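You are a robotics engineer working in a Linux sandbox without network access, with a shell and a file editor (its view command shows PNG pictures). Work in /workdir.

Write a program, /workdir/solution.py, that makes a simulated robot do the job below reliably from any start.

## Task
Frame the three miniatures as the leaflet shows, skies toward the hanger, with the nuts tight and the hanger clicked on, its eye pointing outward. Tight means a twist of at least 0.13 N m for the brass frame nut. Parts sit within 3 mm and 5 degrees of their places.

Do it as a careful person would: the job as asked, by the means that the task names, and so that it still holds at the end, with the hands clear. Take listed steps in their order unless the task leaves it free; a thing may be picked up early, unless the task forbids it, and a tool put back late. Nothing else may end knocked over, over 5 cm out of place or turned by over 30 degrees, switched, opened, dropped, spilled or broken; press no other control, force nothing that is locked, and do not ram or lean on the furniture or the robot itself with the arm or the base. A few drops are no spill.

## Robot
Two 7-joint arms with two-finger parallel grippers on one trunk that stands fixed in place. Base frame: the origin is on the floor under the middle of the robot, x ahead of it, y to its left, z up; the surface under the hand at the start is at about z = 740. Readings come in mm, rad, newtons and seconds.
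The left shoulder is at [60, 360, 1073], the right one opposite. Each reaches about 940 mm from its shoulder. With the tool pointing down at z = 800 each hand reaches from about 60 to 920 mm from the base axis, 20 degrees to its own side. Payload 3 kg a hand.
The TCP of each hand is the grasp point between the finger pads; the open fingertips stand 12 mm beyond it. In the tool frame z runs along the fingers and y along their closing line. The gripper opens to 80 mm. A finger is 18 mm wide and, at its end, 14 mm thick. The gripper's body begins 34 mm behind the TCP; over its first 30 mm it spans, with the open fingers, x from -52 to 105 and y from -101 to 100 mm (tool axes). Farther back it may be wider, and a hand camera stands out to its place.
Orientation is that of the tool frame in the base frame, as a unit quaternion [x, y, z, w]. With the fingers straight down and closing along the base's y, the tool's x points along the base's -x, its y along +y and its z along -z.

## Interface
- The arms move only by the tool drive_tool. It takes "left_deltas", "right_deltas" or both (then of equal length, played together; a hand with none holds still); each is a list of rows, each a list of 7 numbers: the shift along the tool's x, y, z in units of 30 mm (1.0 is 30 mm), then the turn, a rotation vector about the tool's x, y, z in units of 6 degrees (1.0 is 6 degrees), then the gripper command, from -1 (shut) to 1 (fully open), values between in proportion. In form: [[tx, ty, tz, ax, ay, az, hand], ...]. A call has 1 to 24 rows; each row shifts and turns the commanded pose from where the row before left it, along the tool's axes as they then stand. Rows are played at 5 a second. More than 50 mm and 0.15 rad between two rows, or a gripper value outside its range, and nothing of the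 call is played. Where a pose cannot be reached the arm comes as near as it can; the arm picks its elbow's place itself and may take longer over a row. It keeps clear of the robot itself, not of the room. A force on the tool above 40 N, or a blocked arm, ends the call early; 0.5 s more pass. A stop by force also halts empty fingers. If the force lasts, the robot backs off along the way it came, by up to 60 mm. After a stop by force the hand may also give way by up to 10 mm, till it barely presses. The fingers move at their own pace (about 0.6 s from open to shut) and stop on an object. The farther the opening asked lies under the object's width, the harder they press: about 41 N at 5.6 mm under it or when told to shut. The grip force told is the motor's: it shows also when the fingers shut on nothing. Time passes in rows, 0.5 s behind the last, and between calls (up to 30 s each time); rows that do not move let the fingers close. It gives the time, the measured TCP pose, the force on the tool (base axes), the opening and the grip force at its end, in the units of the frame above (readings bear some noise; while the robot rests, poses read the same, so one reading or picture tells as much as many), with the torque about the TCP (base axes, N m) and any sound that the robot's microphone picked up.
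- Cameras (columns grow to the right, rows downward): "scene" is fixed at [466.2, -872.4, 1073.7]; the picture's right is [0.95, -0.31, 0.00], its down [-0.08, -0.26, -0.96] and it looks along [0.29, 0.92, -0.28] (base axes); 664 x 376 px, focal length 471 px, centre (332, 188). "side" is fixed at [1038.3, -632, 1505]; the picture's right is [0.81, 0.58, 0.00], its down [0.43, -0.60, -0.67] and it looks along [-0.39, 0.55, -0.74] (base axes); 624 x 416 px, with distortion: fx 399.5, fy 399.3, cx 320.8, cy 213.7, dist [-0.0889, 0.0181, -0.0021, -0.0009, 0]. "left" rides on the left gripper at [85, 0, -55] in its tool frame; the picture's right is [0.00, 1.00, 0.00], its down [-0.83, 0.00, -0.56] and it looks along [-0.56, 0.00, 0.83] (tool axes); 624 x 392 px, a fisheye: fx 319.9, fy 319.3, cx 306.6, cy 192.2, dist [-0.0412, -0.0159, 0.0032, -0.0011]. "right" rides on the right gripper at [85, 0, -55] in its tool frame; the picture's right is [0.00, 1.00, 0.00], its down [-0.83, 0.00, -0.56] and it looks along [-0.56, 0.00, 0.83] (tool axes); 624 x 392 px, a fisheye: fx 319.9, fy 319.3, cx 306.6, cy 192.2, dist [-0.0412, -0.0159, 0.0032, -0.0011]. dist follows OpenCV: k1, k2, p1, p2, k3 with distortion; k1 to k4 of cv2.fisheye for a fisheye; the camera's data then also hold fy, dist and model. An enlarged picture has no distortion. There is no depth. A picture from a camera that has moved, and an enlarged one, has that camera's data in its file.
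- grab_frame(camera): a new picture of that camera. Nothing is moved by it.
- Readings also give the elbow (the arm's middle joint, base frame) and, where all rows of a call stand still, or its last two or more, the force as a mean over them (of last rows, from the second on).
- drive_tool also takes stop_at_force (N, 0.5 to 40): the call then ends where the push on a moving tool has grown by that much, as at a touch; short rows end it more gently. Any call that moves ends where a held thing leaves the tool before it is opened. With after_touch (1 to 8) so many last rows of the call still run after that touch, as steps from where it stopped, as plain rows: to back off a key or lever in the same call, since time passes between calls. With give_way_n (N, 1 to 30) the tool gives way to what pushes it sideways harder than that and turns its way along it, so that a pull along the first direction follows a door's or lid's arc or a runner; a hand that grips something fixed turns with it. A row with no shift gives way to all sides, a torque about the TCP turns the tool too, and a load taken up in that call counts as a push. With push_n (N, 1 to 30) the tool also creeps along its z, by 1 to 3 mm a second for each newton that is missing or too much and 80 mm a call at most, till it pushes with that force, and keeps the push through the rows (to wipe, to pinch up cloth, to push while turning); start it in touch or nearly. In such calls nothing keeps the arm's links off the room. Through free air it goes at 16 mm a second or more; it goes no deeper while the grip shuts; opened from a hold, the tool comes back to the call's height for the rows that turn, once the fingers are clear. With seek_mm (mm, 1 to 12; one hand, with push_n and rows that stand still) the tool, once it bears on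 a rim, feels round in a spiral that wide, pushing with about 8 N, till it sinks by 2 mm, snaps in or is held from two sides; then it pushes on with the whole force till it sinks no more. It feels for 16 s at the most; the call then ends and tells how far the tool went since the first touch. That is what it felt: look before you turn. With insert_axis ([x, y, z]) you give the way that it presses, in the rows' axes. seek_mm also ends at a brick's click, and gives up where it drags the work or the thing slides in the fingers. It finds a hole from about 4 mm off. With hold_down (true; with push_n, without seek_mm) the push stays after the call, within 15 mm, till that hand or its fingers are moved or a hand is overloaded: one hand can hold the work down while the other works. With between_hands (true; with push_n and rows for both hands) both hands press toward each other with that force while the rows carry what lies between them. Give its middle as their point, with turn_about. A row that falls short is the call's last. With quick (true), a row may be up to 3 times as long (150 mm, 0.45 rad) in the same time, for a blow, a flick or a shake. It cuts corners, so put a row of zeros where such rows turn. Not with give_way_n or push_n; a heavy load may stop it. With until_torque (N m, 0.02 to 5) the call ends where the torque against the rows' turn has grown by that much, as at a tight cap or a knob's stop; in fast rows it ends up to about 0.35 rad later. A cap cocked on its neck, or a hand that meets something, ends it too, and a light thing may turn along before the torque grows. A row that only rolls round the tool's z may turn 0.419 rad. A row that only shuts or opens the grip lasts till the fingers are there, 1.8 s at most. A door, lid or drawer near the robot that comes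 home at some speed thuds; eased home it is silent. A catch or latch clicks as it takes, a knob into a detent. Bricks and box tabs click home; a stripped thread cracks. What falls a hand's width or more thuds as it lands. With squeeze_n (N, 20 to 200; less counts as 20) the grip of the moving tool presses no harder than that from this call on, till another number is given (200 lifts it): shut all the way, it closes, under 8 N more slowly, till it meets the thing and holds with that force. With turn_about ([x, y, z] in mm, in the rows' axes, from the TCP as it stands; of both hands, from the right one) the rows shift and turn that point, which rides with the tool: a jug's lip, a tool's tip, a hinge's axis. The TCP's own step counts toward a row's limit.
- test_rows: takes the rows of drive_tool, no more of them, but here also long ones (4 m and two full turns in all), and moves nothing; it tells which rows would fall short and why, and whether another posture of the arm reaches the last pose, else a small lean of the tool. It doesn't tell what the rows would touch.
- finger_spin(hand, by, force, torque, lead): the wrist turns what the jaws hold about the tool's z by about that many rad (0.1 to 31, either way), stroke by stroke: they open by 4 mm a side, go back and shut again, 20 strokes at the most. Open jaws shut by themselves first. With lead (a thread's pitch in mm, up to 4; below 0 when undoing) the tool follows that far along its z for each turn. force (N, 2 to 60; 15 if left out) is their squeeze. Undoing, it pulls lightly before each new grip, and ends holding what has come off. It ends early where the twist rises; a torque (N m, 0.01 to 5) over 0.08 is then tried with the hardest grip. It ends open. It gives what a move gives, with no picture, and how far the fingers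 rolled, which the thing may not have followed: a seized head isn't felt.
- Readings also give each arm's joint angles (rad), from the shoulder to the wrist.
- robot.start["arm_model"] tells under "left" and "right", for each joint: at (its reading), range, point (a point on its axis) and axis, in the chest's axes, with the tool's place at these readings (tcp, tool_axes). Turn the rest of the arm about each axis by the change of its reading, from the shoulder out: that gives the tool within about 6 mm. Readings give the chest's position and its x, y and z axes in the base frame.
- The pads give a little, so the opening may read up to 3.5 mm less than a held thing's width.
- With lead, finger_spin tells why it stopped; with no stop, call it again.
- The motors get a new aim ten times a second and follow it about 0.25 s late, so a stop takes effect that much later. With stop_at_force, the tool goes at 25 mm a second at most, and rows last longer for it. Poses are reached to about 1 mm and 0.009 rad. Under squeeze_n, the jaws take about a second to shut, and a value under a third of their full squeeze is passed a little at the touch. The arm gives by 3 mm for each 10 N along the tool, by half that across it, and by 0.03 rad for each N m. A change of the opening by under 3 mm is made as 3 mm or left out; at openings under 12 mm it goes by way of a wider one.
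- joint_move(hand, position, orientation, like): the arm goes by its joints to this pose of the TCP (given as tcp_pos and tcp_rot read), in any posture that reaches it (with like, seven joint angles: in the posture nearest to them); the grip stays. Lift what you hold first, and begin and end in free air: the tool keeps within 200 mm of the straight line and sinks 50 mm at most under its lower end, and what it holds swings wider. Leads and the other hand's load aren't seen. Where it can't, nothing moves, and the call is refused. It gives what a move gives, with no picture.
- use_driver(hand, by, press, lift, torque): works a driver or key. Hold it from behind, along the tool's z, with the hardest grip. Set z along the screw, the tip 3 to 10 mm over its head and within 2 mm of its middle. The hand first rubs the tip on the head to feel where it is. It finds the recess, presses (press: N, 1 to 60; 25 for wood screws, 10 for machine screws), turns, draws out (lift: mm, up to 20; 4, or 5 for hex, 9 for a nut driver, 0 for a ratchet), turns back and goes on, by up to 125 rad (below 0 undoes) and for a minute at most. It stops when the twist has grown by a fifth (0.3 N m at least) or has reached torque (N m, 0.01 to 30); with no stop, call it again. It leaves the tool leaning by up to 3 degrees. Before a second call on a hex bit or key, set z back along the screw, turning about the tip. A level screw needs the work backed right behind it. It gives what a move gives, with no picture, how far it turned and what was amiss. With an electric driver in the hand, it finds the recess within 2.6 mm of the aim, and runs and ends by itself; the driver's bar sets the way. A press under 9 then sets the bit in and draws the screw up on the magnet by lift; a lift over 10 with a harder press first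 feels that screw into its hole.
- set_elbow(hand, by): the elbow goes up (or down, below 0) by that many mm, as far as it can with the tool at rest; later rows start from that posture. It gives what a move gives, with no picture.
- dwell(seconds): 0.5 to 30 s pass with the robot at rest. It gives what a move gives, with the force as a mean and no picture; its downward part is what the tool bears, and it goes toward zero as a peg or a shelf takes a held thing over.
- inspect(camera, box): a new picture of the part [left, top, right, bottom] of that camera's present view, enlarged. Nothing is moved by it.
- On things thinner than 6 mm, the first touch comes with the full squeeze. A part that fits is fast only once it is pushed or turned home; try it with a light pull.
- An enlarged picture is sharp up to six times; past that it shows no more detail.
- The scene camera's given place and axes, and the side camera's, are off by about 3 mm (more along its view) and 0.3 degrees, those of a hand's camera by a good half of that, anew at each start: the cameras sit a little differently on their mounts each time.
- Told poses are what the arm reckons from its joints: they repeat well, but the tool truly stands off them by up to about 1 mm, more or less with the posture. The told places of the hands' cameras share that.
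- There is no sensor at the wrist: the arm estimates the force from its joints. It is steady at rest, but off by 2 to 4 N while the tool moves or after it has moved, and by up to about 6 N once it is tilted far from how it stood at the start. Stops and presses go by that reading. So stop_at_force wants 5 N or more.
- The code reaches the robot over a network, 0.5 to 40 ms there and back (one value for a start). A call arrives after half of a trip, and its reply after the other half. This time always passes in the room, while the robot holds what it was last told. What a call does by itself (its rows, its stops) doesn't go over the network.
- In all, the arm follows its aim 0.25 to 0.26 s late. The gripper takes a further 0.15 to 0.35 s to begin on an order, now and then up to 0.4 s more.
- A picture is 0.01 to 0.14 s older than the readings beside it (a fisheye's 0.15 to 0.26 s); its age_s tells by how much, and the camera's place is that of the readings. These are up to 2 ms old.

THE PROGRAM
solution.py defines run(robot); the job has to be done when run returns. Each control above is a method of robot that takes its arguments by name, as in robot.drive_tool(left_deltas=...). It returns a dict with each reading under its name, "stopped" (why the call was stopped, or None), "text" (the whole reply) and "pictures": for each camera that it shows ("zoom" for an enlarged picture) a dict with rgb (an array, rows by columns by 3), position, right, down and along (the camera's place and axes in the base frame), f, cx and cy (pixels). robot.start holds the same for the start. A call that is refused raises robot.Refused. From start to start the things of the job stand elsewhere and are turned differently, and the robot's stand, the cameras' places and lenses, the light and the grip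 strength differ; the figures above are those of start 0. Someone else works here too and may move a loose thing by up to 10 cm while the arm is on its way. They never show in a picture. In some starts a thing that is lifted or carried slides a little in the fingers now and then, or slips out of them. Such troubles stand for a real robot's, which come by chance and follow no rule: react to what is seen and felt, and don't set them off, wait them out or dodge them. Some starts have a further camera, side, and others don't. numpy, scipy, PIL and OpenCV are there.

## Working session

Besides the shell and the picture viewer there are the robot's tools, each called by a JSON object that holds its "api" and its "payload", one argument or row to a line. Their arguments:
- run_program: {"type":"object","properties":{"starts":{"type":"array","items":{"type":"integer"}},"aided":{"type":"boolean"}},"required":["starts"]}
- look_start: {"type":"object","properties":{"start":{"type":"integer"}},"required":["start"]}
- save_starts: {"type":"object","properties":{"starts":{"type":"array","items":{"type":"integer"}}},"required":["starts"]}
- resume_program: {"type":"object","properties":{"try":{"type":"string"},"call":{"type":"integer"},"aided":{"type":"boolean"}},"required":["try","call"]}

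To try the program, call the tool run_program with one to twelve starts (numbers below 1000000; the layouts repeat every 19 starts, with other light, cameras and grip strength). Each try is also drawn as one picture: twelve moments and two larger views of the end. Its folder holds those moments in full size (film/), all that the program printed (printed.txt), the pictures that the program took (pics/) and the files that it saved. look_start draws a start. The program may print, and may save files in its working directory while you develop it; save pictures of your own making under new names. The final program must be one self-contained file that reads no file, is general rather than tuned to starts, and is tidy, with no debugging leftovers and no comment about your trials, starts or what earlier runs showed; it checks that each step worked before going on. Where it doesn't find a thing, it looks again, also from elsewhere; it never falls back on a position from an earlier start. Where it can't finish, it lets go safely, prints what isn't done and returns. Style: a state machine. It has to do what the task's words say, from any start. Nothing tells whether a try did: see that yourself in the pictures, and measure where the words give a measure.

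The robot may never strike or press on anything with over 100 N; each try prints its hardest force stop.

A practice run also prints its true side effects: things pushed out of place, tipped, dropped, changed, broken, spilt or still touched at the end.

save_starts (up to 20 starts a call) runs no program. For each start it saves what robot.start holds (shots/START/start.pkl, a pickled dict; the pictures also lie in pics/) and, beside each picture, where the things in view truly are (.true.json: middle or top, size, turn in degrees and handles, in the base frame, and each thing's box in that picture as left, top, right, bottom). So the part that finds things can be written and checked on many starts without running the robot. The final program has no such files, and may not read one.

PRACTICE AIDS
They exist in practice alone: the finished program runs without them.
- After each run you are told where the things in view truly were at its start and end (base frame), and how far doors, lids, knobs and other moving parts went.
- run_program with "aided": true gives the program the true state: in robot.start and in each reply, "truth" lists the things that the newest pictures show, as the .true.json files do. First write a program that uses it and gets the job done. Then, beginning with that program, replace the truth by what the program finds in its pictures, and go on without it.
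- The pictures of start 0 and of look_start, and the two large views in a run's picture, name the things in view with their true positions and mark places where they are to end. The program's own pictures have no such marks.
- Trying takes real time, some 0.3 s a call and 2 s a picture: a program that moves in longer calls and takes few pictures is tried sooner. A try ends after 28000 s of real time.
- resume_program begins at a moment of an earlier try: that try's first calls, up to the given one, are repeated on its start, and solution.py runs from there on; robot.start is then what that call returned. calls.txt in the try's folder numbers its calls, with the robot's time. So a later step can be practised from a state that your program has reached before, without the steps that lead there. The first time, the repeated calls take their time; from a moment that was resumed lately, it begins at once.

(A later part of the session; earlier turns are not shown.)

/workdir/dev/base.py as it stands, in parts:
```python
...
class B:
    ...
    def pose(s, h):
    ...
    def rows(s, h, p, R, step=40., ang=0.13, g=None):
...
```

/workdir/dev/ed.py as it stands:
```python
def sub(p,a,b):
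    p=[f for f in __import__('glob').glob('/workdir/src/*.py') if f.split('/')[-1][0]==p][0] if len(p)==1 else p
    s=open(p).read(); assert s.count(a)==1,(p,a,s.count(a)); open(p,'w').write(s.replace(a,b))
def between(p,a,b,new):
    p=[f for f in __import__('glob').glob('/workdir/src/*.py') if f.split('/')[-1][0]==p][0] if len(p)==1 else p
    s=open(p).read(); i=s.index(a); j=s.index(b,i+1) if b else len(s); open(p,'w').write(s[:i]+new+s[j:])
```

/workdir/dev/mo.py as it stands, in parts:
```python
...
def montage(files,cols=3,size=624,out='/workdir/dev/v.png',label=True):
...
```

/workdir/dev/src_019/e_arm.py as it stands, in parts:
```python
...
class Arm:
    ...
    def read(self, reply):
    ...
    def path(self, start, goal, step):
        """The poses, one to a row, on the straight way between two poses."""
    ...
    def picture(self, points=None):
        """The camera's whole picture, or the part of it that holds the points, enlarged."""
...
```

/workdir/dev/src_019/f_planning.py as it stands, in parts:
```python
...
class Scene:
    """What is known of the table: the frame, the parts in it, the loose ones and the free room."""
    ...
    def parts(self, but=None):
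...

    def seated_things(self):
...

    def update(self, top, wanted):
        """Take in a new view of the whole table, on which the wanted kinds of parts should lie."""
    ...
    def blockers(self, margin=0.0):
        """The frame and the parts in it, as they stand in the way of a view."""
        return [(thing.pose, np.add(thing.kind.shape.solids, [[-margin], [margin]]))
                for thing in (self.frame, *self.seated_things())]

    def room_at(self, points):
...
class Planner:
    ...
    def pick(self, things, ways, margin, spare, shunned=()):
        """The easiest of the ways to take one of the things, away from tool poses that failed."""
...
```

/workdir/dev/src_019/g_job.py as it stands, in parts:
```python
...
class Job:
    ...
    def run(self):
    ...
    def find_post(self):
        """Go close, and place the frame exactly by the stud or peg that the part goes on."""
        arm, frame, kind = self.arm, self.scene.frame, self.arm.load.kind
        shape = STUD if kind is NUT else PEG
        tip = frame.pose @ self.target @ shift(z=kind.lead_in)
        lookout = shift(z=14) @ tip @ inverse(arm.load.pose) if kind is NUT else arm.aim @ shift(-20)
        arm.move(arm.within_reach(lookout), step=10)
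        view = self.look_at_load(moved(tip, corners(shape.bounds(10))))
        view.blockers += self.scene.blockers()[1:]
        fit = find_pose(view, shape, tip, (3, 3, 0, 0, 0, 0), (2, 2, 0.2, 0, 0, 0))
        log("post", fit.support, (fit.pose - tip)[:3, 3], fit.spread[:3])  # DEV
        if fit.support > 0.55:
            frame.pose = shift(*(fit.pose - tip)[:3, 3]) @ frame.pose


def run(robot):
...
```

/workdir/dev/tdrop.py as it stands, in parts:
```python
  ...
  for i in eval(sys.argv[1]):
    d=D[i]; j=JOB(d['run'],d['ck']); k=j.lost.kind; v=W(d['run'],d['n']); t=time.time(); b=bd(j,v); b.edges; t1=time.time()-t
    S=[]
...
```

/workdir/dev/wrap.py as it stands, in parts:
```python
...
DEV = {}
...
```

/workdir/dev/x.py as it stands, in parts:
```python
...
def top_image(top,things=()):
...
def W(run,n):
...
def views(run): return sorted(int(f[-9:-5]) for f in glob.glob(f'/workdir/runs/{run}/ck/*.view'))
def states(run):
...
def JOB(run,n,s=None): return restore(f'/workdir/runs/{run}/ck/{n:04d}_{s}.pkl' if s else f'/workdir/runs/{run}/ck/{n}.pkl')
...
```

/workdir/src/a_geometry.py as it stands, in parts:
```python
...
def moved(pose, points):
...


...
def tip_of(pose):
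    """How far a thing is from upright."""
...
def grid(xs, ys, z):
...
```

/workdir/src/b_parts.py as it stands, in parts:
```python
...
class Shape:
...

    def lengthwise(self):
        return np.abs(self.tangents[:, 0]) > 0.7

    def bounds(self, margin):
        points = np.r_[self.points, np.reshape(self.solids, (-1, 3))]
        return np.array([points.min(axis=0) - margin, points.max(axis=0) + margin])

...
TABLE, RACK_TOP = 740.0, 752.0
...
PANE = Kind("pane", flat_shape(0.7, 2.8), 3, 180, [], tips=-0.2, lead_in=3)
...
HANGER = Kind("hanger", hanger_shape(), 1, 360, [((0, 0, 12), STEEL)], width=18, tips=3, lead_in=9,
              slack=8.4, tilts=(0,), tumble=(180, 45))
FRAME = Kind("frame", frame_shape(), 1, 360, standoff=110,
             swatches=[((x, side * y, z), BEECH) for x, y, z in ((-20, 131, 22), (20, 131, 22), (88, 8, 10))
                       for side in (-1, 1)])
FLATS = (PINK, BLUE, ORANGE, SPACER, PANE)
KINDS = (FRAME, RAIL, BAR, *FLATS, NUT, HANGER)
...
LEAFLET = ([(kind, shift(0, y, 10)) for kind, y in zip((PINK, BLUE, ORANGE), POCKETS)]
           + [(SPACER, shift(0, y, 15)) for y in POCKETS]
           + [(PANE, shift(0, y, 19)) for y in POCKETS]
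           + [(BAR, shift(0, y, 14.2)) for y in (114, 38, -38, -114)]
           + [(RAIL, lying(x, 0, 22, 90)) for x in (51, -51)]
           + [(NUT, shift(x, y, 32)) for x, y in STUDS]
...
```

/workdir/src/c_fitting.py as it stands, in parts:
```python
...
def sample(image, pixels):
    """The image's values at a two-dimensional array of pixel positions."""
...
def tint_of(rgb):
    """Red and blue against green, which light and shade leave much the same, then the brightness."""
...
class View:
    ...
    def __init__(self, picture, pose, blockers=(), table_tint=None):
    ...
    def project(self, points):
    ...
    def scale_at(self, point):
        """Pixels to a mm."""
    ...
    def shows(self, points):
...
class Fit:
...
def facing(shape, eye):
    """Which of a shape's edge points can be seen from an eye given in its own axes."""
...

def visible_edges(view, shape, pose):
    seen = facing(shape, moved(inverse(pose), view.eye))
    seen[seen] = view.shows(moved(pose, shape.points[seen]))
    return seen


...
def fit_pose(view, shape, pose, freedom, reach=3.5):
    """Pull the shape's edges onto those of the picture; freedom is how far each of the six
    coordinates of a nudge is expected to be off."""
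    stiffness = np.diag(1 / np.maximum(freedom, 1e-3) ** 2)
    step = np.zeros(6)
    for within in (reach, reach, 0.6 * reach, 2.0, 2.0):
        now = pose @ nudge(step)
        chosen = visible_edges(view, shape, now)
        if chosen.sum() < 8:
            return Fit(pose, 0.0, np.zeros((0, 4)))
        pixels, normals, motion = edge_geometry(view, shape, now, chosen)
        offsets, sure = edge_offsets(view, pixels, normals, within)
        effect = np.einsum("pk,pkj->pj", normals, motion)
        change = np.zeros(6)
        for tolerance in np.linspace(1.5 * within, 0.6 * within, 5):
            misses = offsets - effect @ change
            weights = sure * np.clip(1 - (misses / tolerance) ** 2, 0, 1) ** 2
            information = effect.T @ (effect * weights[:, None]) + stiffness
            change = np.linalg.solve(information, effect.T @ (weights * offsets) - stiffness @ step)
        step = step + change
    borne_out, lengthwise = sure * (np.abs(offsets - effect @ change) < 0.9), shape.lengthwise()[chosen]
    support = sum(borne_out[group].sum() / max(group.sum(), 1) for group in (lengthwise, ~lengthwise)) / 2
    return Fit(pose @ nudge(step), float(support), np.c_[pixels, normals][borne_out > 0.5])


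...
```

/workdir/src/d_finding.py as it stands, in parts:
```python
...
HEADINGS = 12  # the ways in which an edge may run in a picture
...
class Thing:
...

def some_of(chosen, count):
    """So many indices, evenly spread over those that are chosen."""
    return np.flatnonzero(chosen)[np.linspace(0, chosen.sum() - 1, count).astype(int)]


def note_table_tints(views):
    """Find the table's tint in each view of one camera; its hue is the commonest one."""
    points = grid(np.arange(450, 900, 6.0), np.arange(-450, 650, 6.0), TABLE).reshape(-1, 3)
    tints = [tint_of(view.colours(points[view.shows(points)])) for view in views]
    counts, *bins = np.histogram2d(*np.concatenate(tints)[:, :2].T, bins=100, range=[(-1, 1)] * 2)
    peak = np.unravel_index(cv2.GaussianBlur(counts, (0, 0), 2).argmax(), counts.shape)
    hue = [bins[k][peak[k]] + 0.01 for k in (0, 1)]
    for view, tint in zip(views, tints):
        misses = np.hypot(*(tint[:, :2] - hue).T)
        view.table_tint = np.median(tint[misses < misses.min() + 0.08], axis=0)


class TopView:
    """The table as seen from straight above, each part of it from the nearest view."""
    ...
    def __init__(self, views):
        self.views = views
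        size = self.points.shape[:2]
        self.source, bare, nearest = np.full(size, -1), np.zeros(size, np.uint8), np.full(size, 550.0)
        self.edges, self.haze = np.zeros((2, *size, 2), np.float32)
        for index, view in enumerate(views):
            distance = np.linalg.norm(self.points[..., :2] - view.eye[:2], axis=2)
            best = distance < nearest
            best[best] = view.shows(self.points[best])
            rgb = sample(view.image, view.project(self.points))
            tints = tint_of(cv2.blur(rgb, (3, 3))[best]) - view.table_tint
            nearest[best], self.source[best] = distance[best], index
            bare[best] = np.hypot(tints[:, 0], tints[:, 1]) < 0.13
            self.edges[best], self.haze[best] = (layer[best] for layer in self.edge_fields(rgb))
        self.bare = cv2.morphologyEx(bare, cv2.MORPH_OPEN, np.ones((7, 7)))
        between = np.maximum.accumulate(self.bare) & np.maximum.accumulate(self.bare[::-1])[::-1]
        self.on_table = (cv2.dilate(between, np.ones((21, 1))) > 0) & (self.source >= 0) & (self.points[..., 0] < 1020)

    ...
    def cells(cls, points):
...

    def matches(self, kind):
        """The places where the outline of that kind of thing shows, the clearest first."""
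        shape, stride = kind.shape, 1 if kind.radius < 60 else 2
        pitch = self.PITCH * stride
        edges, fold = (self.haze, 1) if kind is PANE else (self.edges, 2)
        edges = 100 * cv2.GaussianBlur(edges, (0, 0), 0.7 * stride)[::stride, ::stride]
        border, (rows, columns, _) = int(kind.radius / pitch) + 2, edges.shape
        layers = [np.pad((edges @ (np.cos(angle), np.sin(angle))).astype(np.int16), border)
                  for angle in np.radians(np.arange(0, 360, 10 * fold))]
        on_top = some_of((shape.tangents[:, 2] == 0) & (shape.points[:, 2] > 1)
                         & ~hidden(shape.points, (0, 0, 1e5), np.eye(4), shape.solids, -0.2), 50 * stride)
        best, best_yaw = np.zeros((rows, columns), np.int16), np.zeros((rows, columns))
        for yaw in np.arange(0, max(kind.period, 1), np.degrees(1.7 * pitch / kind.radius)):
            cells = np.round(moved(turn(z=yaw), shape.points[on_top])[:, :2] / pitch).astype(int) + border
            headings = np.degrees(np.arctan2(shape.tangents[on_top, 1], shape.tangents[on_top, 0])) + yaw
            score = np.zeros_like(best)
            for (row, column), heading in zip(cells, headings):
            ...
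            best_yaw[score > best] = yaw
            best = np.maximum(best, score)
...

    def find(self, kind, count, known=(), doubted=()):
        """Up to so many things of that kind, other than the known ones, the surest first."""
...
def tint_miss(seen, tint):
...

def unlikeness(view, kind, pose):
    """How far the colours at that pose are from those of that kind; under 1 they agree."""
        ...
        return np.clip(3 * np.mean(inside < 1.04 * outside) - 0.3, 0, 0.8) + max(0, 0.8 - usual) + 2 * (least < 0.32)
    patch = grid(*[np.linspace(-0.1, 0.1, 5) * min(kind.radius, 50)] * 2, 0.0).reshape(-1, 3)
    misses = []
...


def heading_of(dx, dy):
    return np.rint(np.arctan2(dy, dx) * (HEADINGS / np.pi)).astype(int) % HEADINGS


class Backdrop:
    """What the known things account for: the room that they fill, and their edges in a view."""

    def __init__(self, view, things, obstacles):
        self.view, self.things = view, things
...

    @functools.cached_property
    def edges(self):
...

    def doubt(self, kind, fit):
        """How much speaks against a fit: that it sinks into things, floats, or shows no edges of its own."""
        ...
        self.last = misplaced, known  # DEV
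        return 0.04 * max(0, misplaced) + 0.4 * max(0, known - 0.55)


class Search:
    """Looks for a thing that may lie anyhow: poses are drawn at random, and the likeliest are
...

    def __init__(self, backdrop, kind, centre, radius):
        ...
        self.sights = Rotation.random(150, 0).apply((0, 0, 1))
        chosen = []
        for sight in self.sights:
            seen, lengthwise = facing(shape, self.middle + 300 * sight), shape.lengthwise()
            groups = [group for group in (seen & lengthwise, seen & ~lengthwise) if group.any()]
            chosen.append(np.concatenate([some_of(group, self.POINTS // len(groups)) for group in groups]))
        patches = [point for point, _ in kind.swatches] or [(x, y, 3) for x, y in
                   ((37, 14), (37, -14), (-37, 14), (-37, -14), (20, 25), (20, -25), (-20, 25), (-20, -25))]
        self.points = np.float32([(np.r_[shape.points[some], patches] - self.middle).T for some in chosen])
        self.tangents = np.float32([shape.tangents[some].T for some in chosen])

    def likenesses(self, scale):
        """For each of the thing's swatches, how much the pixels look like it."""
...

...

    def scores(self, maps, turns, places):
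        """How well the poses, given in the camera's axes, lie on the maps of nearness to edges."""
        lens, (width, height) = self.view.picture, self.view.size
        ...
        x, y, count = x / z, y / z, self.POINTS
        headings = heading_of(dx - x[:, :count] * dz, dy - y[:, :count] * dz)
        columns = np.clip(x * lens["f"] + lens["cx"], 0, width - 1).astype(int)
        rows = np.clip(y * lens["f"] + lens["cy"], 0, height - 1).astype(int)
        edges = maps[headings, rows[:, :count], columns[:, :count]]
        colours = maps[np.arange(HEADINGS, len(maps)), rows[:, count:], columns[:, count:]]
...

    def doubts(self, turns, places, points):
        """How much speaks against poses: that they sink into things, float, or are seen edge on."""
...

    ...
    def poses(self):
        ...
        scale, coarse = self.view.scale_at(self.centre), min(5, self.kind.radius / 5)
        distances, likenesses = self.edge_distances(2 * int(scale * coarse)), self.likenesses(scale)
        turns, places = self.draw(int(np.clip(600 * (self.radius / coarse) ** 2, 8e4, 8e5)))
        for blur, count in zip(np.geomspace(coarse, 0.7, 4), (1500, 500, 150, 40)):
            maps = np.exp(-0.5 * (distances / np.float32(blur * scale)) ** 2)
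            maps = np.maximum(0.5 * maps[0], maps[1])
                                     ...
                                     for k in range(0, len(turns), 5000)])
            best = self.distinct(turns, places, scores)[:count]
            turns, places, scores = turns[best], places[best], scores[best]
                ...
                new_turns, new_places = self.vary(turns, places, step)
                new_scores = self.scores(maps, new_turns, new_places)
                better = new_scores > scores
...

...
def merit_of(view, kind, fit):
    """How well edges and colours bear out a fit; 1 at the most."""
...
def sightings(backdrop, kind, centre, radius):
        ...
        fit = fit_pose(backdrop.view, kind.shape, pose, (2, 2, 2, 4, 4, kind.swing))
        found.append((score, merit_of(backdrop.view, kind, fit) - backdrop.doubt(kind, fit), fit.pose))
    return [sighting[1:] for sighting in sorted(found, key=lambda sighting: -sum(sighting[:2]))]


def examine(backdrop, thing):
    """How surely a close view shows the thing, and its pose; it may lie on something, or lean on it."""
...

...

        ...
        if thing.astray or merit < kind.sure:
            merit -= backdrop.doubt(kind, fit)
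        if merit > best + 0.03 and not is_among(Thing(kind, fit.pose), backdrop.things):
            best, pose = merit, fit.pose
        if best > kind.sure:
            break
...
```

```bash
cd /workdir && export OMP_NUM_THREADS=1 && cat > /tmp/e.py <<'E'
exec(open('dev/ed.py').read())
sub('d','''def heading_of(dx, dy):
    return np.rint(np.arctan2(dy, dx) * (HEADINGS / np.pi)).astype(int) % HEADINGS
''','''def heading_of(dx, dy, count=HEADINGS):
    return np.rint(np.arctan2(dy, dx) * (HEADINGS / np.pi)).astype(int) % count
''')
between('d','def some_of','def note_table_tints','''def some_of(weights, count):
    """So many indices, evenly spread according to the weights."""
    return np.searchsorted(np.cumsum(weights), (np.arange(count) + 0.5) * np.sum(weights) / count)


def haze_of(view, rgb):
    """How a pane changes the colours that are seen through it."""
    red, blue, brightness = view.table_tint
    glass = np.exp(brightness / 0.3 + np.array([red + 0.22, 0.17, blue + 0.28]))
    return np.sqrt(0.62 * rgb ** 2 + 0.38 * np.float32(glass) ** 2) - rgb


def agreement(seen, expected):
    """1 where two changes of colour are the same, -1 where they are opposite."""
    return 2 * (seen * expected).sum(axis=-1) / ((seen * seen + expected * expected).sum(axis=-1) + 10)


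''')
between('d','''        chosen = []
        for sight''','''        patches = [point''','''        chosen = []
        for sight in self.sights:
            seen = facing(shape, self.middle + 300 * sight)
            chosen.append(some_of(balanced(np.cross(shape.tangents, sight) * seen[:, None]), self.POINTS))
''')
between('d','''        patches = [point''','''        self.points = np.float32''','''        patches = np.reshape([point for point, _ in kind.swatches], (-1, 3))
''')
between('d','    def likenesses','    def scores','''    def likenesses(self):
        """For each of the thing's swatches, how much the pixels look like it."""
        tints = tint_of(self.view.image) - self.view.table_tint
        return [np.exp(-0.5 * tint_miss(tints, tint) ** 2) for _, tint in self.kind.swatches]

    def edge_distances(self, length):
        """For each heading, how far the pixels are from an edge of that length that runs that way: from
        any such edge, and from one that no known thing accounts for. A pane's edges run round it."""
        x, y = np.meshgrid(*[np.arange(-length // 2, length // 2 + 1)] * 2)
        image, strengths, hazes = self.view.image, [], []
        for angle in np.arange(HEADINGS) * np.pi / HEADINGS:
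            cos, sin = np.float32([np.cos(angle), np.sin(angle)])
            line = np.exp(-(x * sin - y * cos) ** 2 - (x * x + y * y) * 4 / length ** 2)
            slope = cv2.filter2D(self.view.slopes[0] * sin - self.view.slopes[1] * cos, -1, line / line.sum())
            strengths.append(np.linalg.norm(slope / (image + 20), axis=2))
            hazes.append(agreement(3.5 * slope, haze_of(self.view, image)))
        edges, known = strengths > 0.75 * cv2.dilate(np.max(strengths, axis=0), np.ones((3, 3))), self.backdrop.edges
        if self.kind is PANE:
            edges, known = np.concatenate([edges & (np.multiply(hazes, side) > 0.6) for side in (1, -1)]), np.r_[known, known]
        else:
            edges &= np.greater(strengths, 0.02)
        return np.minimum([[cv2.distanceTransform(np.uint8(layer), cv2.DIST_L2, 3) for layer in layers]
                           for layers in (~edges, ~edges | known)], 999)

''')
sub('d','dy - y[:, :count] * dz)','dy - y[:, :count] * dz, len(nearness))')
sub('d','def scores(self, maps, turns, places):','def scores(self, nearness, likeness, turns, places):')
sub('d','lie on the maps of nearness to edges','lie on the maps of edges and colours')
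between('d','        edges = maps[headings','    def doubts','''        edges = nearness[headings, rows[:, :count], columns[:, :count]].mean(axis=1)
        colours = sum(like[rows[:, k], columns[:, k]] / len(likeness) for k, like in enumerate(likeness, count))
        return edges + 0.4 * colours - self.doubts(turns, places, points[..., ::6])

''')
sub('d','self.likenesses(scale)','self.likenesses()')
between('d','            maps = np.exp(-0.5 * (distances','            best = self.distinct','''            anywhere, unknown = np.exp(-0.5 * (distances / np.float32(blur * scale)) ** 2)
            nearness = np.float32([near - 0.5 * cv2.blur(near, (int(8 * blur * scale),) * 2)
                                   for near in np.maximum(0.5 * anywhere, unknown)])
            nearness[:, [0, -1]] = nearness[..., [0, -1]] = 0.1
            maps = nearness, [cv2.blur(like, (int(blur * scale) + 1,) * 2) for like in likenesses]
            scores = np.concatenate([self.scores(*maps, turns[k:k + 5000], places[k:k + 5000])
                                     for k in range(0, len(turns), 5000)])
''')
sub('d','self.scores(maps, new_turns','self.scores(*maps, new_turns')
sub('d','0.4 * max(0, known - 0.55)','0.25 * max(0, known - 0.55)')
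sub('c','''def visible_edges''','''def balanced(normals):
    """Weights for edge points, such that edges count alike whichever way they run."""
    inertia = normals.T @ normals + 0.1 * np.eye(normals.shape[1])
    return (normals @ np.linalg.inv(inertia) * normals).sum(axis=1) / 2


def visible_edges''')
between('c','    borne_out, lengthwise','    return Fit(pose @ nudge','''    borne_out = sure * (np.abs(offsets - effect @ change) < 0.9)
''')
sub('c','float(support), np.c_','float(balanced(normals) @ borne_out), np.c_')
between('b','    def lengthwise','    def bounds','')
E
python3 /tmp/e.py; grep -n lengthwise src/*; python3 dev/tdrop.py '[16,8,33,35,48,65,72,49]'
```

```text
16 pane 0 [(0.6, 1, 0), (0.57, 28, 2), (0.51, 9, 20)] 2+12s
8 pane 22 [(0.59, 1, 22), (0.47, 222, 38), (0.51, 20, 34)] 2+10s
33 hang None [(0.6, None, 92), (0.54, None, 92), (0.43, None, 83)] 2+9s
35 pane 3 [(0.81, 1, 3), (0.6, 8, 7), (0.48, 101, 63)] 2+12s
48 bar 89 [(0.67, 1, 89), (0.46, 16, 129), (0.36, 15, 69)] 3+9s
65 pane 0 [(0.35, 0, 12), (0.43, 16, 2), (0.41, 6, 28)] 2+12s
72 hang None [(0.68, None, 135), (0.59, None, 170), (0.42, None, 111)] 3+9s
49 pane 14 [(0.78, 1, 14), (0.59, 12, 59), (0.56, 8, 19)] 1+9s
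```

View /workdir/dev/v.png

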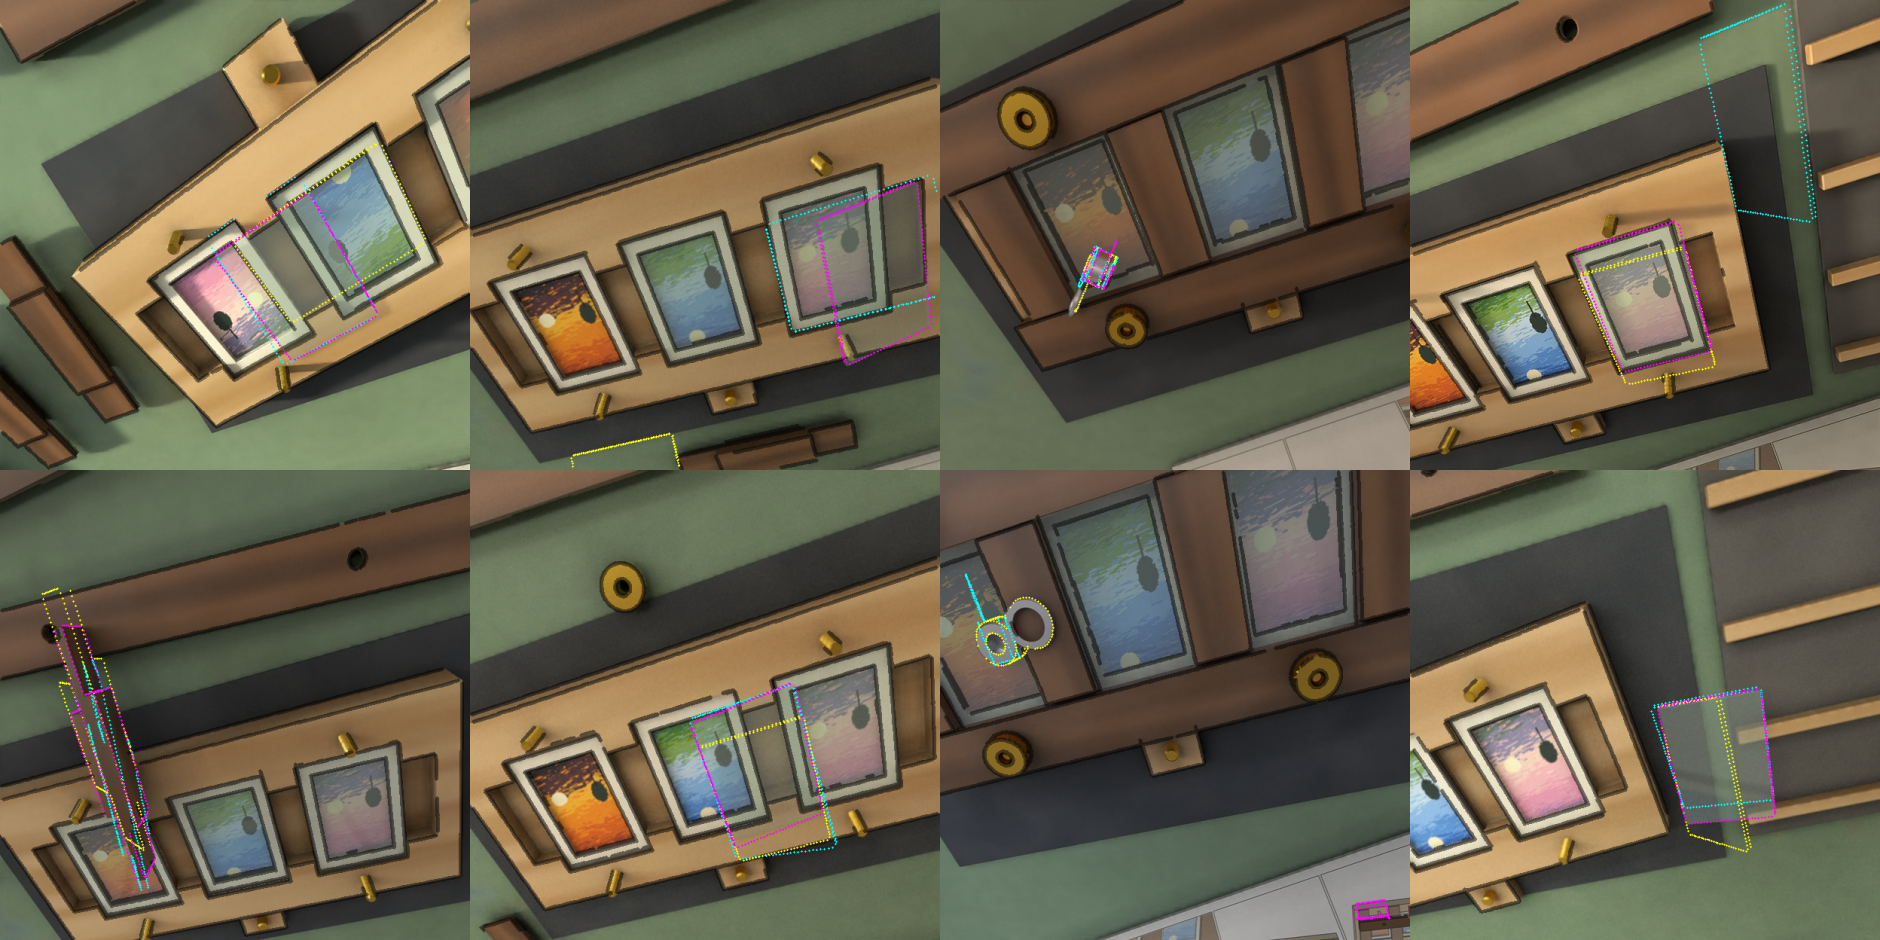

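```bash
cd /workdir && export OMP_NUM_THREADS=1 && cat > /tmp/e.py <<'E'
exec(open('dev/ed.py').read())
between('d','    def __init__(self, view, things, obstacles):','    @functools.cached','''    def __init__(self, view, things, leaflet):
        self.view, self.things = view, things
        points = np.concatenate([moved(thing.pose, thing.kind.skin) for thing in things])
        self.tops = np.maximum(self.relief(points), RACK_TOP)
        self.floor = cv2.erode(self.relief(np.r_[points, leaflet]), np.ones((13, 13)))

    @staticmethod
    def relief(points):
        heights = np.full(TopView.points.shape[:2], TABLE)
        np.maximum.at(heights, TopView.cells(points), points[:, 2])
        return cv2.dilate(heights, np.ones((9, 9)))

''')
sub('f','''                for thing in (self.frame, *self.seated_things())]
''','''                for thing in (self.frame, *self.seated_things()) if thing.kind is not PANE]

    def backdrop(self, view, but=None):
        view.blockers += self.blockers(margin=-1)
        return Backdrop(view, [self.frame, *self.parts(but)], self.leaflet)
''')
sub('g',', fit.spread[:3])  # DEV',')  # DEV')
E
python3 /tmp/e.py; sed -i 's/b=bd(j,v)/b=j.scene.backdrop(v)/' dev/tdrop.py; cat > dev/tclose.py <<'E'
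exec(open('/workdir/dev/x.py').read())
# examine on the looks at astray things of a run
log=lambda *a:None
L=[]
for d in sorted(glob.glob(f'/workdir/runs/{sys.argv[1]}_*')):
    r=os.path.basename(d); S=states(r); count={}
    for a,b in zip(S,S[1:]):
        if b[1]=='look' and b[2]:
            j=JOB(r,a[3]); t=j.pick.thing; key=(len(j.steps),t.kind.name); count[key]=count.get(key,0)+1
            if t.astray and count[key]<=4 and (len(sys.argv)<4 or t.kind.name[:4] in sys.argv[3]): L.append((r,a[3],b[2][0]))
for r,ck,n in L[int(sys.argv[2])::2]:
    j=JOB(r,ck); t=j.pick.thing; v=W(r,n); b=j.scene.backdrop(v,t); m,p=examine(b,t); k=t.kind
    f=fit_pose(v,k.shape,p,(.01,)*6); b.doubt(k,f); mid=Thing(k,p).middle
    T=sorted([(round(np.linalg.norm(mid-x['centre'])),x['tilt']) for x in v.picture.get('truth') or [] if k.name.split()[0] in x['name']])[:1]
    print(k.name[:4],'TRUE' if T and T[0][0]<4 else 'FALSE' if T else '-',f'{m:.2f} {r[9:]}:{n} s{f.support:.2f} u{unlikeness(v,k,p):.1f} mis{b.last[0]:.0f} kn{b.last[1]:.1f} tip{tip_of(p):.0f}',*T,flush=True)
E
(python3 dev/tclose.py 019 0 > /tmp/c0 2>&1 &  python3 dev/tclose.py 019 1 > /tmp/c1 2>&1; wait); sort /tmp/c0 /tmp/c1 | awk '!($2=="TRUE" && $3>0.87)' | paste - - | column -t -s$'\t'
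```

```text
bash: column: command not found
```

```bash
sort /tmp/c0 /tmp/c1 | awk '!($2!="FALSE" && $3>0.87)'; cat /tmp/c0 /tmp/c1 | wc -l
```

```text
bar FALSE 0.51 51:321 s0.49 u0.4 mis-2 kn0.1 tip119 (133, 89)
bar FALSE 0.51 54:431 s0.50 u0.3 mis-0 kn0.6 tip168 (21, 0)
bar FALSE 0.65 51:323 s0.69 u0.2 mis1 kn0.0 tip32 (149, 89)
bar FALSE 0.68 51:315 s0.70 u0.2 mis-2 kn0.6 tip76 (148, 89)
bar FALSE 0.79 45:524 s0.80 u0.5 mis0 kn0.0 tip1 (4, 0)
bar TRUE 0.65 21:399 s0.82 u0.7 mis5 kn0.0 tip0 (2, 0)
bar TRUE 0.79 11:395 s0.80 u0.5 mis-3 kn0.0 tip0 (1, 0)
bar TRUE 0.82 21:431 s0.77 u0.6 mis-3 kn0.0 tip0 (1, 0)
bar TRUE 0.82 23:371 s0.72 u0.2 mis-3 kn0.1 tip0 (2, 1)
bar TRUE 0.83 23:279 s0.83 u0.5 mis-2 kn0.0 tip2 (1, 0)
bar TRUE 0.84 21:465 s0.72 u0.4 mis-2 kn0.0 tip0 (1, 0)
bar TRUE 0.85 23:353 s0.68 u0.3 mis-4 kn0.0 tip0 (1, 0)
bar TRUE 0.85 23:382 s0.83 u0.6 mis-3 kn0.1 tip0 (1, 0)
bar TRUE 0.85 54:371 s0.80 u0.4 mis-3 kn0.0 tip0 (1, 0)
bar TRUE 0.87 45:402 s0.86 u0.5 mis-5 kn0.0 tip57 (1, 57)
blue FALSE 0.45 6:72 s0.78 u0.5 mis8 kn0.3 tip0 (4, 0)
blue TRUE 0.86 11:72 s0.78 u0.4 mis-3 kn0.1 tip0 (2, 0)
hang - 0.45 21:864 s0.43 u0.8 mis-4 kn0.5 tip39
hang - 0.52 8:663 s0.63 u0.4 mis4 kn0.0 tip142
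hang - 0.84 14:990 s0.84 u0.2 mis-4 kn0.0 tip28
nut - 0.63 14:793 s0.71 u1.0 mis-6 kn0.0 tip173
nut - 0.65 54:625 s0.76 u0.2 mis-10 kn0.0 tip0
nut - 0.71 14:813 s0.71 u0.4 mis-7 kn0.0 tip90
nut - 0.72 14:795 s0.76 u0.9 mis-6 kn0.0 tip173
nut - 0.76 45:828 s0.72 u0.5 mis-7 kn0.0 tip0
nut - 0.77 54:614 s0.87 u1.1 mis-8 kn0.0 tip0
nut - 0.80 21:609 s0.79 u0.4 mis-7 kn0.0 tip0
nut - 0.82 14:899 s0.82 u0.4 mis-8 kn0.0 tip0
nut - 0.82 21:607 s0.79 u0.4 mis-7 kn0.0 tip0
nut - 0.83 54:627 s0.83 u0.3 mis-10 kn0.0 tip0
nut - 0.85 54:563 s0.85 u0.5 mis-9 kn0.0 tip0
nut - 0.86 21:672 s0.78 u0.3 mis-8 kn0.1 tip0
nut - 0.86 45:714 s0.86 u0.5 mis-6 kn0.0 tip0
nut - 0.87 14:910 s0.87 u0.3 mis-9 kn0.0 tip0
nut - 0.87 45:649 s0.85 u0.2 mis-5 kn0.0 tip0
nut - 0.87 45:703 s0.86 u0.5 mis-6 kn0.0 tip0
nut - 0.87 45:724 s0.82 u0.5 mis-6 kn0.0 tip0
oran TRUE 0.86 6:111 s0.87 u0.3 mis-4 kn0.0 tip0 (1, 0)
pane FALSE 0.39 6:263 s0.77 u0.3 mis9 kn0.4 tip18 (6, 0)
pane FALSE 0.39 6:367 s0.50 u0.9 mis2 kn0.5 tip24 (16, 0)
pane FALSE 0.48 6:265 s0.53 u0.7 mis1 kn0.4 tip19 (13, 0)
pane FALSE 0.49 12:226 s0.56 u1.0 mis-1 kn0.9 tip0 (8, 0)
pane FALSE 0.50 6:355 s0.56 u0.9 mis-3 kn0.5 tip26 (20, 0)
pane FALSE 0.55 12:228 s0.80 u1.0 mis2 kn0.9 tip0 (9, 0)
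pane FALSE 0.63 6:344 s0.70 u0.9 mis-2 kn0.7 tip0 (14, 0)
pane FALSE 0.66 21:258 s0.74 u0.9 mis-1 kn0.7 tip1 (12, 0)
pane FALSE 0.69 21:264 s0.75 u0.9 mis-4 kn0.6 tip2 (13, 0)
pane FALSE 0.89 45:183 s0.99 u0.1 mis0 kn1.0 tip0 (5, 3)
pane TRUE 0.53 12:230 s0.81 u0.2 mis5 kn0.9 tip5 (2, 0)
pane TRUE 0.68 21:252 s0.73 u0.9 mis-3 kn0.0 tip0 (2, 0)
pane TRUE 0.79 45:193 s0.79 u0.1 mis-2 kn0.6 tip0 (2, 3)
pane TRUE 0.87 23:213 s0.93 u0.3 mis-0 kn1.0 tip0 (3, 0)
rail FALSE 0.32 11:453 s0.52 u0.2 mis3 kn0.9 tip12 (152, 180)
rail FALSE 0.47 11:438 s0.50 u0.8 mis-6 kn0.3 tip1 (159, 180)
rail FALSE 0.49 11:463 s0.59 u0.8 mis-11 kn0.8 tip2 (159, 180)
spac TRUE 0.75 6:143 s0.74 u0.1 mis-3 kn0.3 tip0 (0, 0)
spac TRUE 0.77 6:239 s0.77 u0.1 mis-3 kn0.2 tip0 (1, 0)
spac TRUE 0.82 51:123 s0.84 u0.1 mis-4 kn0.3 tip0 (2, 0)
spac TRUE 0.82 51:156 s0.82 u0.1 mis-4 kn0.0 tip22 (2, 22)
spac TRUE 0.84 8:182 s0.80 u0.2 mis-3 kn0.4 tip0 (1, 0)
spac TRUE 0.85 14:425 s0.84 u0.1 mis-3 kn0.0 tip0 (1, 0)
spac TRUE 0.86 11:224 s0.86 u0.1 mis-4 kn0.1 tip0 (0, 0)
spac TRUE 0.87 12:149 s0.87 u0.1 mis-3 kn0.3 tip4 (1, 3)
108
```

```bash
cd /workdir && export OMP_NUM_THREADS=1 && cat > /tmp/e.py <<'E'
exec(open('dev/ed.py').read())
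between('d','def unlikeness','    patch = grid','''def haziness(view, pose):
    """The share of a pane's rim across which the colours change as glass changes them."""
    rim, inward = PANE.shape.points, np.cross((0, 0, 1), PANE.shape.tangents) * (1.2 + 2 / view.scale_at(pose[:3, 3]))
    inside, outside = (view.colours(moved(pose, rim + step)) for step in (inward, -inward))
    shown = view.shows(moved(pose, rim - inward))
    return (agreement(inside - outside, haze_of(view, outside))[shown] > 0.5).sum() / (shown.sum() + 1)


def unlikeness(view, kind, pose):
    """How far the colours at that pose are from those of that kind; under 1 they agree."""
    if kind is PANE:  # glass lets no stark contrast through
        face = grid(np.arange(-36, 36, 0.7), np.arange(-24, 24, 0.7), 3.0)
        rgb, near = sample(view.image, view.project(moved(pose, face))) + 5, np.ones((7, 7))
        least, usual = np.percentile(cv2.erode(rgb.min(axis=2), near) / cv2.dilate(rgb.max(axis=2), near), (1.5, 50))
        return max(0, 0.8 - haziness(view, pose)) + max(0, 0.8 - usual) + 2 * (least < 0.32)
''')
between('d','    def doubt(self','class Search','''    def merit(self, kind, fit):
        """The fit's merit, less what speaks against it: it sinks into things, floats, or has no edges of its own."""
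        points = moved(fit.pose, kind.skin)
        cells, leeway = TopView.cells(points), 2 + 2 / self.view.scale_at(points[0]) + 40 / kind.radius
        misplaced = max(np.percentile(self.floor[cells] - points[:, 2], 98), (points[:, 2] - self.tops[cells]).min())
        u, v, across, along = fit.marks.T
        known = self.edges[heading_of(along, -across), np.int32(v + 0.5), np.int32(u + 0.5)].sum() / (len(u) + 1)
        borrowed = 0.35 - haziness(self.view, fit.pose) if kind is PANE else max(0, known - 0.45)
        self.last = misplaced - leeway, haziness(self.view, fit.pose) if kind is PANE else known  # DEV
        return merit_of(self.view, kind, fit) - 0.04 * max(0, misplaced - leeway) - 0.35 * borrowed


''')
sub('d','np.ones((13, 13))','np.ones((15, 15))')
sub('d','merit_of(backdrop.view, kind, fit) - backdrop.doubt(kind, fit)','backdrop.merit(kind, fit)')
sub('d','            merit -= backdrop.doubt(kind, fit)','            merit = backdrop.merit(kind, fit)')
E
python3 /tmp/e.py; sed -i 's/b.doubt(k,f)/b.merit(k,f)/; s/count\[key\]<=4/count[key]<=int(os.environ.get("N",4))/' dev/tclose.py
(N=8 python3 dev/tclose.py 019 0 pane > /tmp/c0 2>&1 &  N=8 python3 dev/tclose.py 019 1 pane > /tmp/c1 2>&1; wait); sort /tmp/c0 /tmp/c1
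```

```text
pane FALSE 0.23 6:380 s0.26 u0.5 mis1 kn0.4 tip25 (14, 0)
pane FALSE 0.60 6:390 s0.57 u0.4 mis1 kn0.5 tip14 (6, 0)
pane FALSE 0.61 6:355 s0.54 u0.4 mis-4 kn0.5 tip30 (20, 0)
pane FALSE 0.61 6:422 s0.59 u0.5 mis-3 kn0.4 tip12 (18, 0)
pane FALSE 0.63 6:265 s0.53 u0.2 mis-3 kn0.6 tip21 (18, 0)
pane FALSE 0.63 6:367 s0.60 u0.4 mis1 kn0.5 tip17 (13, 0)
pane FALSE 0.65 21:328 s0.62 u0.4 mis1 kn0.6 tip2 (29, 0)
pane FALSE 0.67 12:226 s0.75 u0.7 mis2 kn0.3 tip0 (9, 0)
pane FALSE 0.67 12:247 s0.70 u0.7 mis-4 kn0.3 tip26 (30, 0)
pane FALSE 0.68 6:344 s0.66 u0.5 mis-4 kn0.4 tip13 (18, 0)
pane FALSE 0.70 6:388 s0.65 u0.4 mis-5 kn0.5 tip6 (15, 0)
pane FALSE 0.72 21:267 s0.62 u0.3 mis-1 kn0.6 tip1 (15, 0)
pane FALSE 0.81 21:264 s0.75 u0.4 mis-4 kn0.5 tip2 (13, 0)
pane FALSE 0.93 45:204 s0.96 u0.6 mis-1 kn0.3 tip0 (6, 3)
pane FALSE 0.93 6:263 s0.76 u0.0 mis-2 kn0.8 tip41 (13, 0)
pane FALSE 0.96 45:183 s0.99 u0.7 mis-0 kn0.2 tip0 (5, 3)
pane TRUE 0.68 12:230 s0.81 u0.6 mis4 kn0.4 tip5 (2, 0)
pane TRUE 0.77 12:228 s0.83 u0.3 mis5 kn0.7 tip6 (2, 0)
pane TRUE 0.85 21:334 s0.72 u0.2 mis-3 kn0.7 tip0 (2, 0)
pane TRUE 0.86 12:258 s0.70 u0.1 mis-7 kn0.8 tip22 (2, 22)
pane TRUE 0.87 21:252 s0.73 u0.2 mis-4 kn0.7 tip0 (2, 0)
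pane TRUE 0.87 45:246 s0.79 u0.2 mis0 kn0.6 tip4 (2, 3)
pane TRUE 0.88 45:193 s0.82 u0.4 mis-4 kn0.5 tip3 (0, 3)
pane TRUE 0.89 12:236 s0.77 u0.2 mis-7 kn0.7 tip22 (1, 22)
pane TRUE 0.92 12:280 s0.82 u0.3 mis-5 kn0.6 tip22 (1, 22)
pane TRUE 0.92 21:258 s0.79 u0.2 mis-4 kn0.7 tip0 (3, 0)
pane TRUE 0.93 45:216 s0.77 u0.1 mis-2 kn0.8 tip5 (1, 3)
pane TRUE 0.95 21:342 s0.74 u0.3 mis-3 kn0.7 tip0 (2, 0)
pane TRUE 0.95 45:213 s0.83 u0.2 mis-4 kn0.7 tip4 (1, 3)
pane TRUE 1.02 45:173 s0.88 u0.2 mis-4 kn0.7 tip3 (1, 3)
pane TRUE 1.04 23:213 s0.93 u0.5 mis-1 kn0.5 tip0 (3, 0)
pane TRUE 1.08 54:242 s0.91 u0.0 mis-7 kn0.8 tip0 (1, 0)
pane TRUE 1.11 54:169 s0.89 u0.0 mis-7 kn1.0 tip14 (1, 14)
pane TRUE 1.11 54:179 s0.90 u0.0 mis-7 kn0.9 tip14 (1, 14)
pane TRUE 1.13 51:250 s0.94 u0.2 mis-1 kn0.9 tip0 (3, 0)
pane TRUE 1.15 54:160 s0.96 u0.0 mis-7 kn0.9 tip14 (1, 14)
pane TRUE 1.16 54:198 s0.95 u0.0 mis-6 kn1.0 tip14 (1, 14)
pane TRUE 1.16 54:212 s0.95 u0.0 mis-6 kn1.0 tip11 (1, 11)
pane TRUE 1.16 6:291 s0.96 u0.0 mis-3 kn0.9 tip0 (1, 0)
pane TRUE 1.17 54:290 s0.95 u0.1 mis-3 kn1.0 tip0 (1, 0)
pane TRUE 1.17 6:301 s0.97 u0.0 mis-3 kn0.9 tip0 (1, 0)
pane TRUE 1.19 54:189 s0.98 u0.0 mis-6 kn1.0 tip14 (1, 14)
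```

```bash
cd /workdir && export OMP_NUM_THREADS=1 && cat > /tmp/e.py <<'E'
exec(open('dev/ed.py').read())
sub('d','borrowed = 0.35 - haziness(self.view, fit.pose) if kind is PANE else max(0, known - 0.45)','borrowed = max(0, known - 0.45) + (0.5 - haziness(self.view, fit.pose) if kind is PANE else 0)')
sub('d','        if best > kind.sure:','        if best > kind.sure + 0.1 * thing.astray:')
between('d','''    @staticmethod
    def edge_fields''','    def matches','''    @staticmethod
    def edge_fields(view, rgb):
        """Edges as vectors about 1 long: all of them, at twice the angle at which they run, and
        those that glass would make, running with the glass to their left."""
        dx, dy = (cv2.Sobel(rgb, -1, *order, scale=1 / 8) for order in ((0, 1), (1, 0)))
        haze = haze_of(view, rgb) / 3
        hazy = np.dstack([(dy * haze).sum(axis=2), -(dx * haze).sum(axis=2)])
        hazy *= 2 / (dx * dx + dy * dy + haze * haze + 0.5).sum(axis=2, keepdims=True)
        dx, dy = dx / (rgb + 20), dy / (rgb + 20)
        doubled = np.dstack([(dy * dy - dx * dx).sum(axis=2), -2 * (dx * dy).sum(axis=2)])
        return doubled / (dx * dx + dy * dy + 0.02 ** 2).sum(axis=2, keepdims=True), hazy

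''')
sub('d','self.edge_fields(rgb))','self.edge_fields(view, rgb))')
E
python3 /tmp/e.py; cat > dev/tsv.py <<'E'
exec(open('/workdir/dev/x.py').read())
import collections; T=collections.defaultdict(list); F=collections.defaultdict(list)
runs=[os.path.basename(d) for d in sorted(glob.glob('/workdir/runs/'+(sys.argv[3] if len(sys.argv)>3 else '01[679]')+'_*'))][int(sys.argv[1])::2]
only=sys.argv[2] if len(sys.argv)>2 else 'all'
for r in runs:
    st=[s for s in states(r) if s[1]=='survey'][0]; vs=[W(r,n) for n in st[2]]; note_table_tints(vs[:4]); note_table_tints(vs[4:])
    top=TopView(vs); old=JOB(r,st[3]).scene; loose=[]
    truth=[x for v in vs+[W(r,n) for n in views(r)[10:12]] for x in v.picture.get('truth') or []]
    for k in KINDS:
        if only!='all' and k.name[:4] not in only: loose+=[t for t in old.loose if t.kind is k]; continue
        got=top.find(k,k.count+1,loose) if k is not FRAME else top.find(k,1,[])
        for i,t in enumerate(got):
            tr=[x['centre'] for x in truth if k.name.split()[0] in x['name'] and k is PANE] or [o.pose[:3,3] for o in [old.frame]+old.loose if o.kind is k]
            ok=any(np.hypot(*(c-t.pose[:3,3])[:2])<12 for c in tr)
            (T if ok else F)[k.name].append(round(float(t.merit),2))
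            if not ok and i<k.count: print(r,'differs',k.name,t.pose[:3,3],round(t.merit,2))
        if len(got)<k.count: print(r,'lacks',k.name)
        if k is not FRAME: loose+=got[:k.count]
for k in KINDS:
    if T[k.name]: print(k.name[:6],'T',sorted(T[k.name])[:5],np.median(T[k.name]),'F',sorted(F[k.name])[-5:])
E
(python3 dev/tsv.py 0 > /tmp/c0 2>&1 &  python3 dev/tsv.py 1 > /tmp/c1 2>&1; wait); cat /tmp/c0 /tmp/c1
```

```text
019_start11 differs pane [792.22 415.41 750.27] 0.87
frame T [0.77, 0.8, 0.81, 0.81, 0.82] 0.88 F []
rail T [0.93, 0.94, 0.96, 0.99, 1.03] 1.17 F [0.36, 0.37, 0.38, 0.45, 0.59]
bar T [0.82, 0.84, 0.91, 0.91, 0.91] 1.07 F [0.43, 0.57]
pink m T [0.81, 0.84, 0.86, 0.96, 0.96] 0.97 F [0.51, 0.52, 0.53, 0.53, 0.71]
blue m T [0.89, 0.9, 0.94, 0.94, 0.95] 0.96 F [0.28, 0.31]
orange T [0.71, 0.71, 0.73, 0.74, 0.76] 0.8049999999999999 F [0.34, 0.35, 0.37, 0.46, 0.46]
spacer T [0.98, 0.98, 0.98, 0.98, 0.98] 1.07 F [0.81, 0.84, 0.85, 0.86, 0.89]
pane T [0.75, 0.78, 0.79, 0.8, 0.82] 0.92 F [0.69, 0.7, 0.71, 0.87, 0.88]
nut T [0.99, 0.99, 1.0, 1.01, 1.04] 1.1549999999999998 F [0.32, 0.32, 0.35, 0.38, 0.51]
hanger T [0.75, 0.77, 0.77, 0.79, 0.81] 0.885 F [0.51, 0.53, 0.56, 0.56, 0.57]
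016_start91 differs hanger [ 654.74 -225.28  741.78] 0.7
017_start16 differs orange miniature [399.79 503.62 752.39] 0.4
017_start16 differs spacer [621.84 318.02 748.16] 0.82
017_start16 differs pane [340.74 147.61 757.67] 0.69
017_start8 differs pane [742.51 513.13 750.46] 0.84
frame T [0.78, 0.81, 0.88, 0.88, 0.88] 0.925 F []
rail T [0.98, 1.03, 1.03, 1.07, 1.09] 1.1749999999999998 F [0.38, 0.39, 0.42, 0.42, 0.49]
bar T [0.79, 0.85, 0.88, 0.89, 0.9] 1.065 F [0.16, 0.19, 0.24, 0.24]
pink m T [0.81, 0.86, 0.86, 0.87, 0.96] 0.97 F [0.53, 0.55, 0.55, 0.66, 0.68]
blue m T [0.7, 0.89, 0.91, 0.91, 0.95] 0.965 F [0.21]
orange T [0.71, 0.72, 0.73, 0.75, 0.76] 0.79 F [0.36, 0.38, 0.4, 0.45, 0.49]
spacer T [0.67, 0.94, 0.96, 0.96, 0.98] 1.0 F [0.82, 0.85, 0.85, 0.87, 0.92]
pane T [0.73, 0.78, 0.78, 0.81, 0.83] 0.92 F [0.73, 0.73, 0.74, 0.84, 0.85]
nut T [0.91, 0.92, 0.95, 0.99, 1.04] 1.15 F [0.31, 0.33, 0.36, 0.37, 0.49]
hanger T [0.58, 0.7, 0.74, 0.74, 0.74] 0.8049999999999999 F [0.56, 0.59, 0.6, 0.61, 0.7]
```

```bash
cd /workdir && export OMP_NUM_THREADS=1 && cat > dev/tsv1.py <<'E'
exec(open('/workdir/dev/x.py').read())
ims=[]
for r in sys.argv[1:]:
    r=r.replace('s','_start')
    st=[s for s in states(r) if s[1]=='survey'][0]; vs=[W(r,n) for n in st[2]]; note_table_tints(vs[:4]); note_table_tints(vs[4:])
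    top=TopView(vs); s=Scene(); _l=log; log=lambda *a:None; s.update(top,[k for k,_ in LEAFLET])
    print(r,[(t.kind.name[:2],*np.round(t.pose[:2,3]).astype(int).tolist(),round(float(t.merit),2)) for t in s.loose if t.kind in (*FLATS,HANGER)])
    ims.append(top_image(top,s.loose)[60:,:900])
montage(ims,2,950)
E
python3 dev/tsv1.py 019s11 016s91 017s16 017s8
```

```text
019_start11 [('pi', 666, 414, 0.97), ('bl', 662, 339, 0.96), ('or', 665, 497, 0.78), ('sp', 557, 505, 1.15), ('sp', 552, 421, 1.15), ('sp', 553, 320, 1.15), ('pa', 776, 497, 0.91), ('pa', 777, 321, 0.9), ('pa', 792, 415, 0.87), ('ha', 606, -239, 0.95)]
016_start91 [('pi', 615, 310, 0.97), ('bl', 615, 222, 0.98), ('or', 616, 392, 0.77), ('sp', 504, 301, 0.99), ('sp', 502, 222, 0.99), ('sp', 502, 399, 0.98), ('pa', 727, 304, 0.92), ('pa', 727, 222, 0.91), ('pa', 726, 398, 0.89), ('ha', 655, -225, 0.7)]
017_start16 [('pi', 514, 410, 0.86), ('bl', 515, 312, 1.01), ('or', 400, 504, 0.4), ('sp', 401, 424, 1.07), ('sp', 402, 321, 0.99), ('sp', 629, 318, 0.79), ('pa', 634, 411, 0.97), ('pa', 628, 494, 0.94), ('pa', 341, 148, 0.69), ('ha', 361, -74, 0.88)]
017_start8 [('pi', 616, 499, 0.98), ('bl', 617, 407, 1.14), ('or', 615, 597, 0.81), ('sp', 506, 583, 0.99), ('sp', 503, 421, 0.99), ('sp', 503, 509, 0.98), ('pa', 727, 597, 0.96), ('pa', 727, 437, 0.94), ('pa', 743, 513, 0.84), ('ha', 877, -94, 0.82)]
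```

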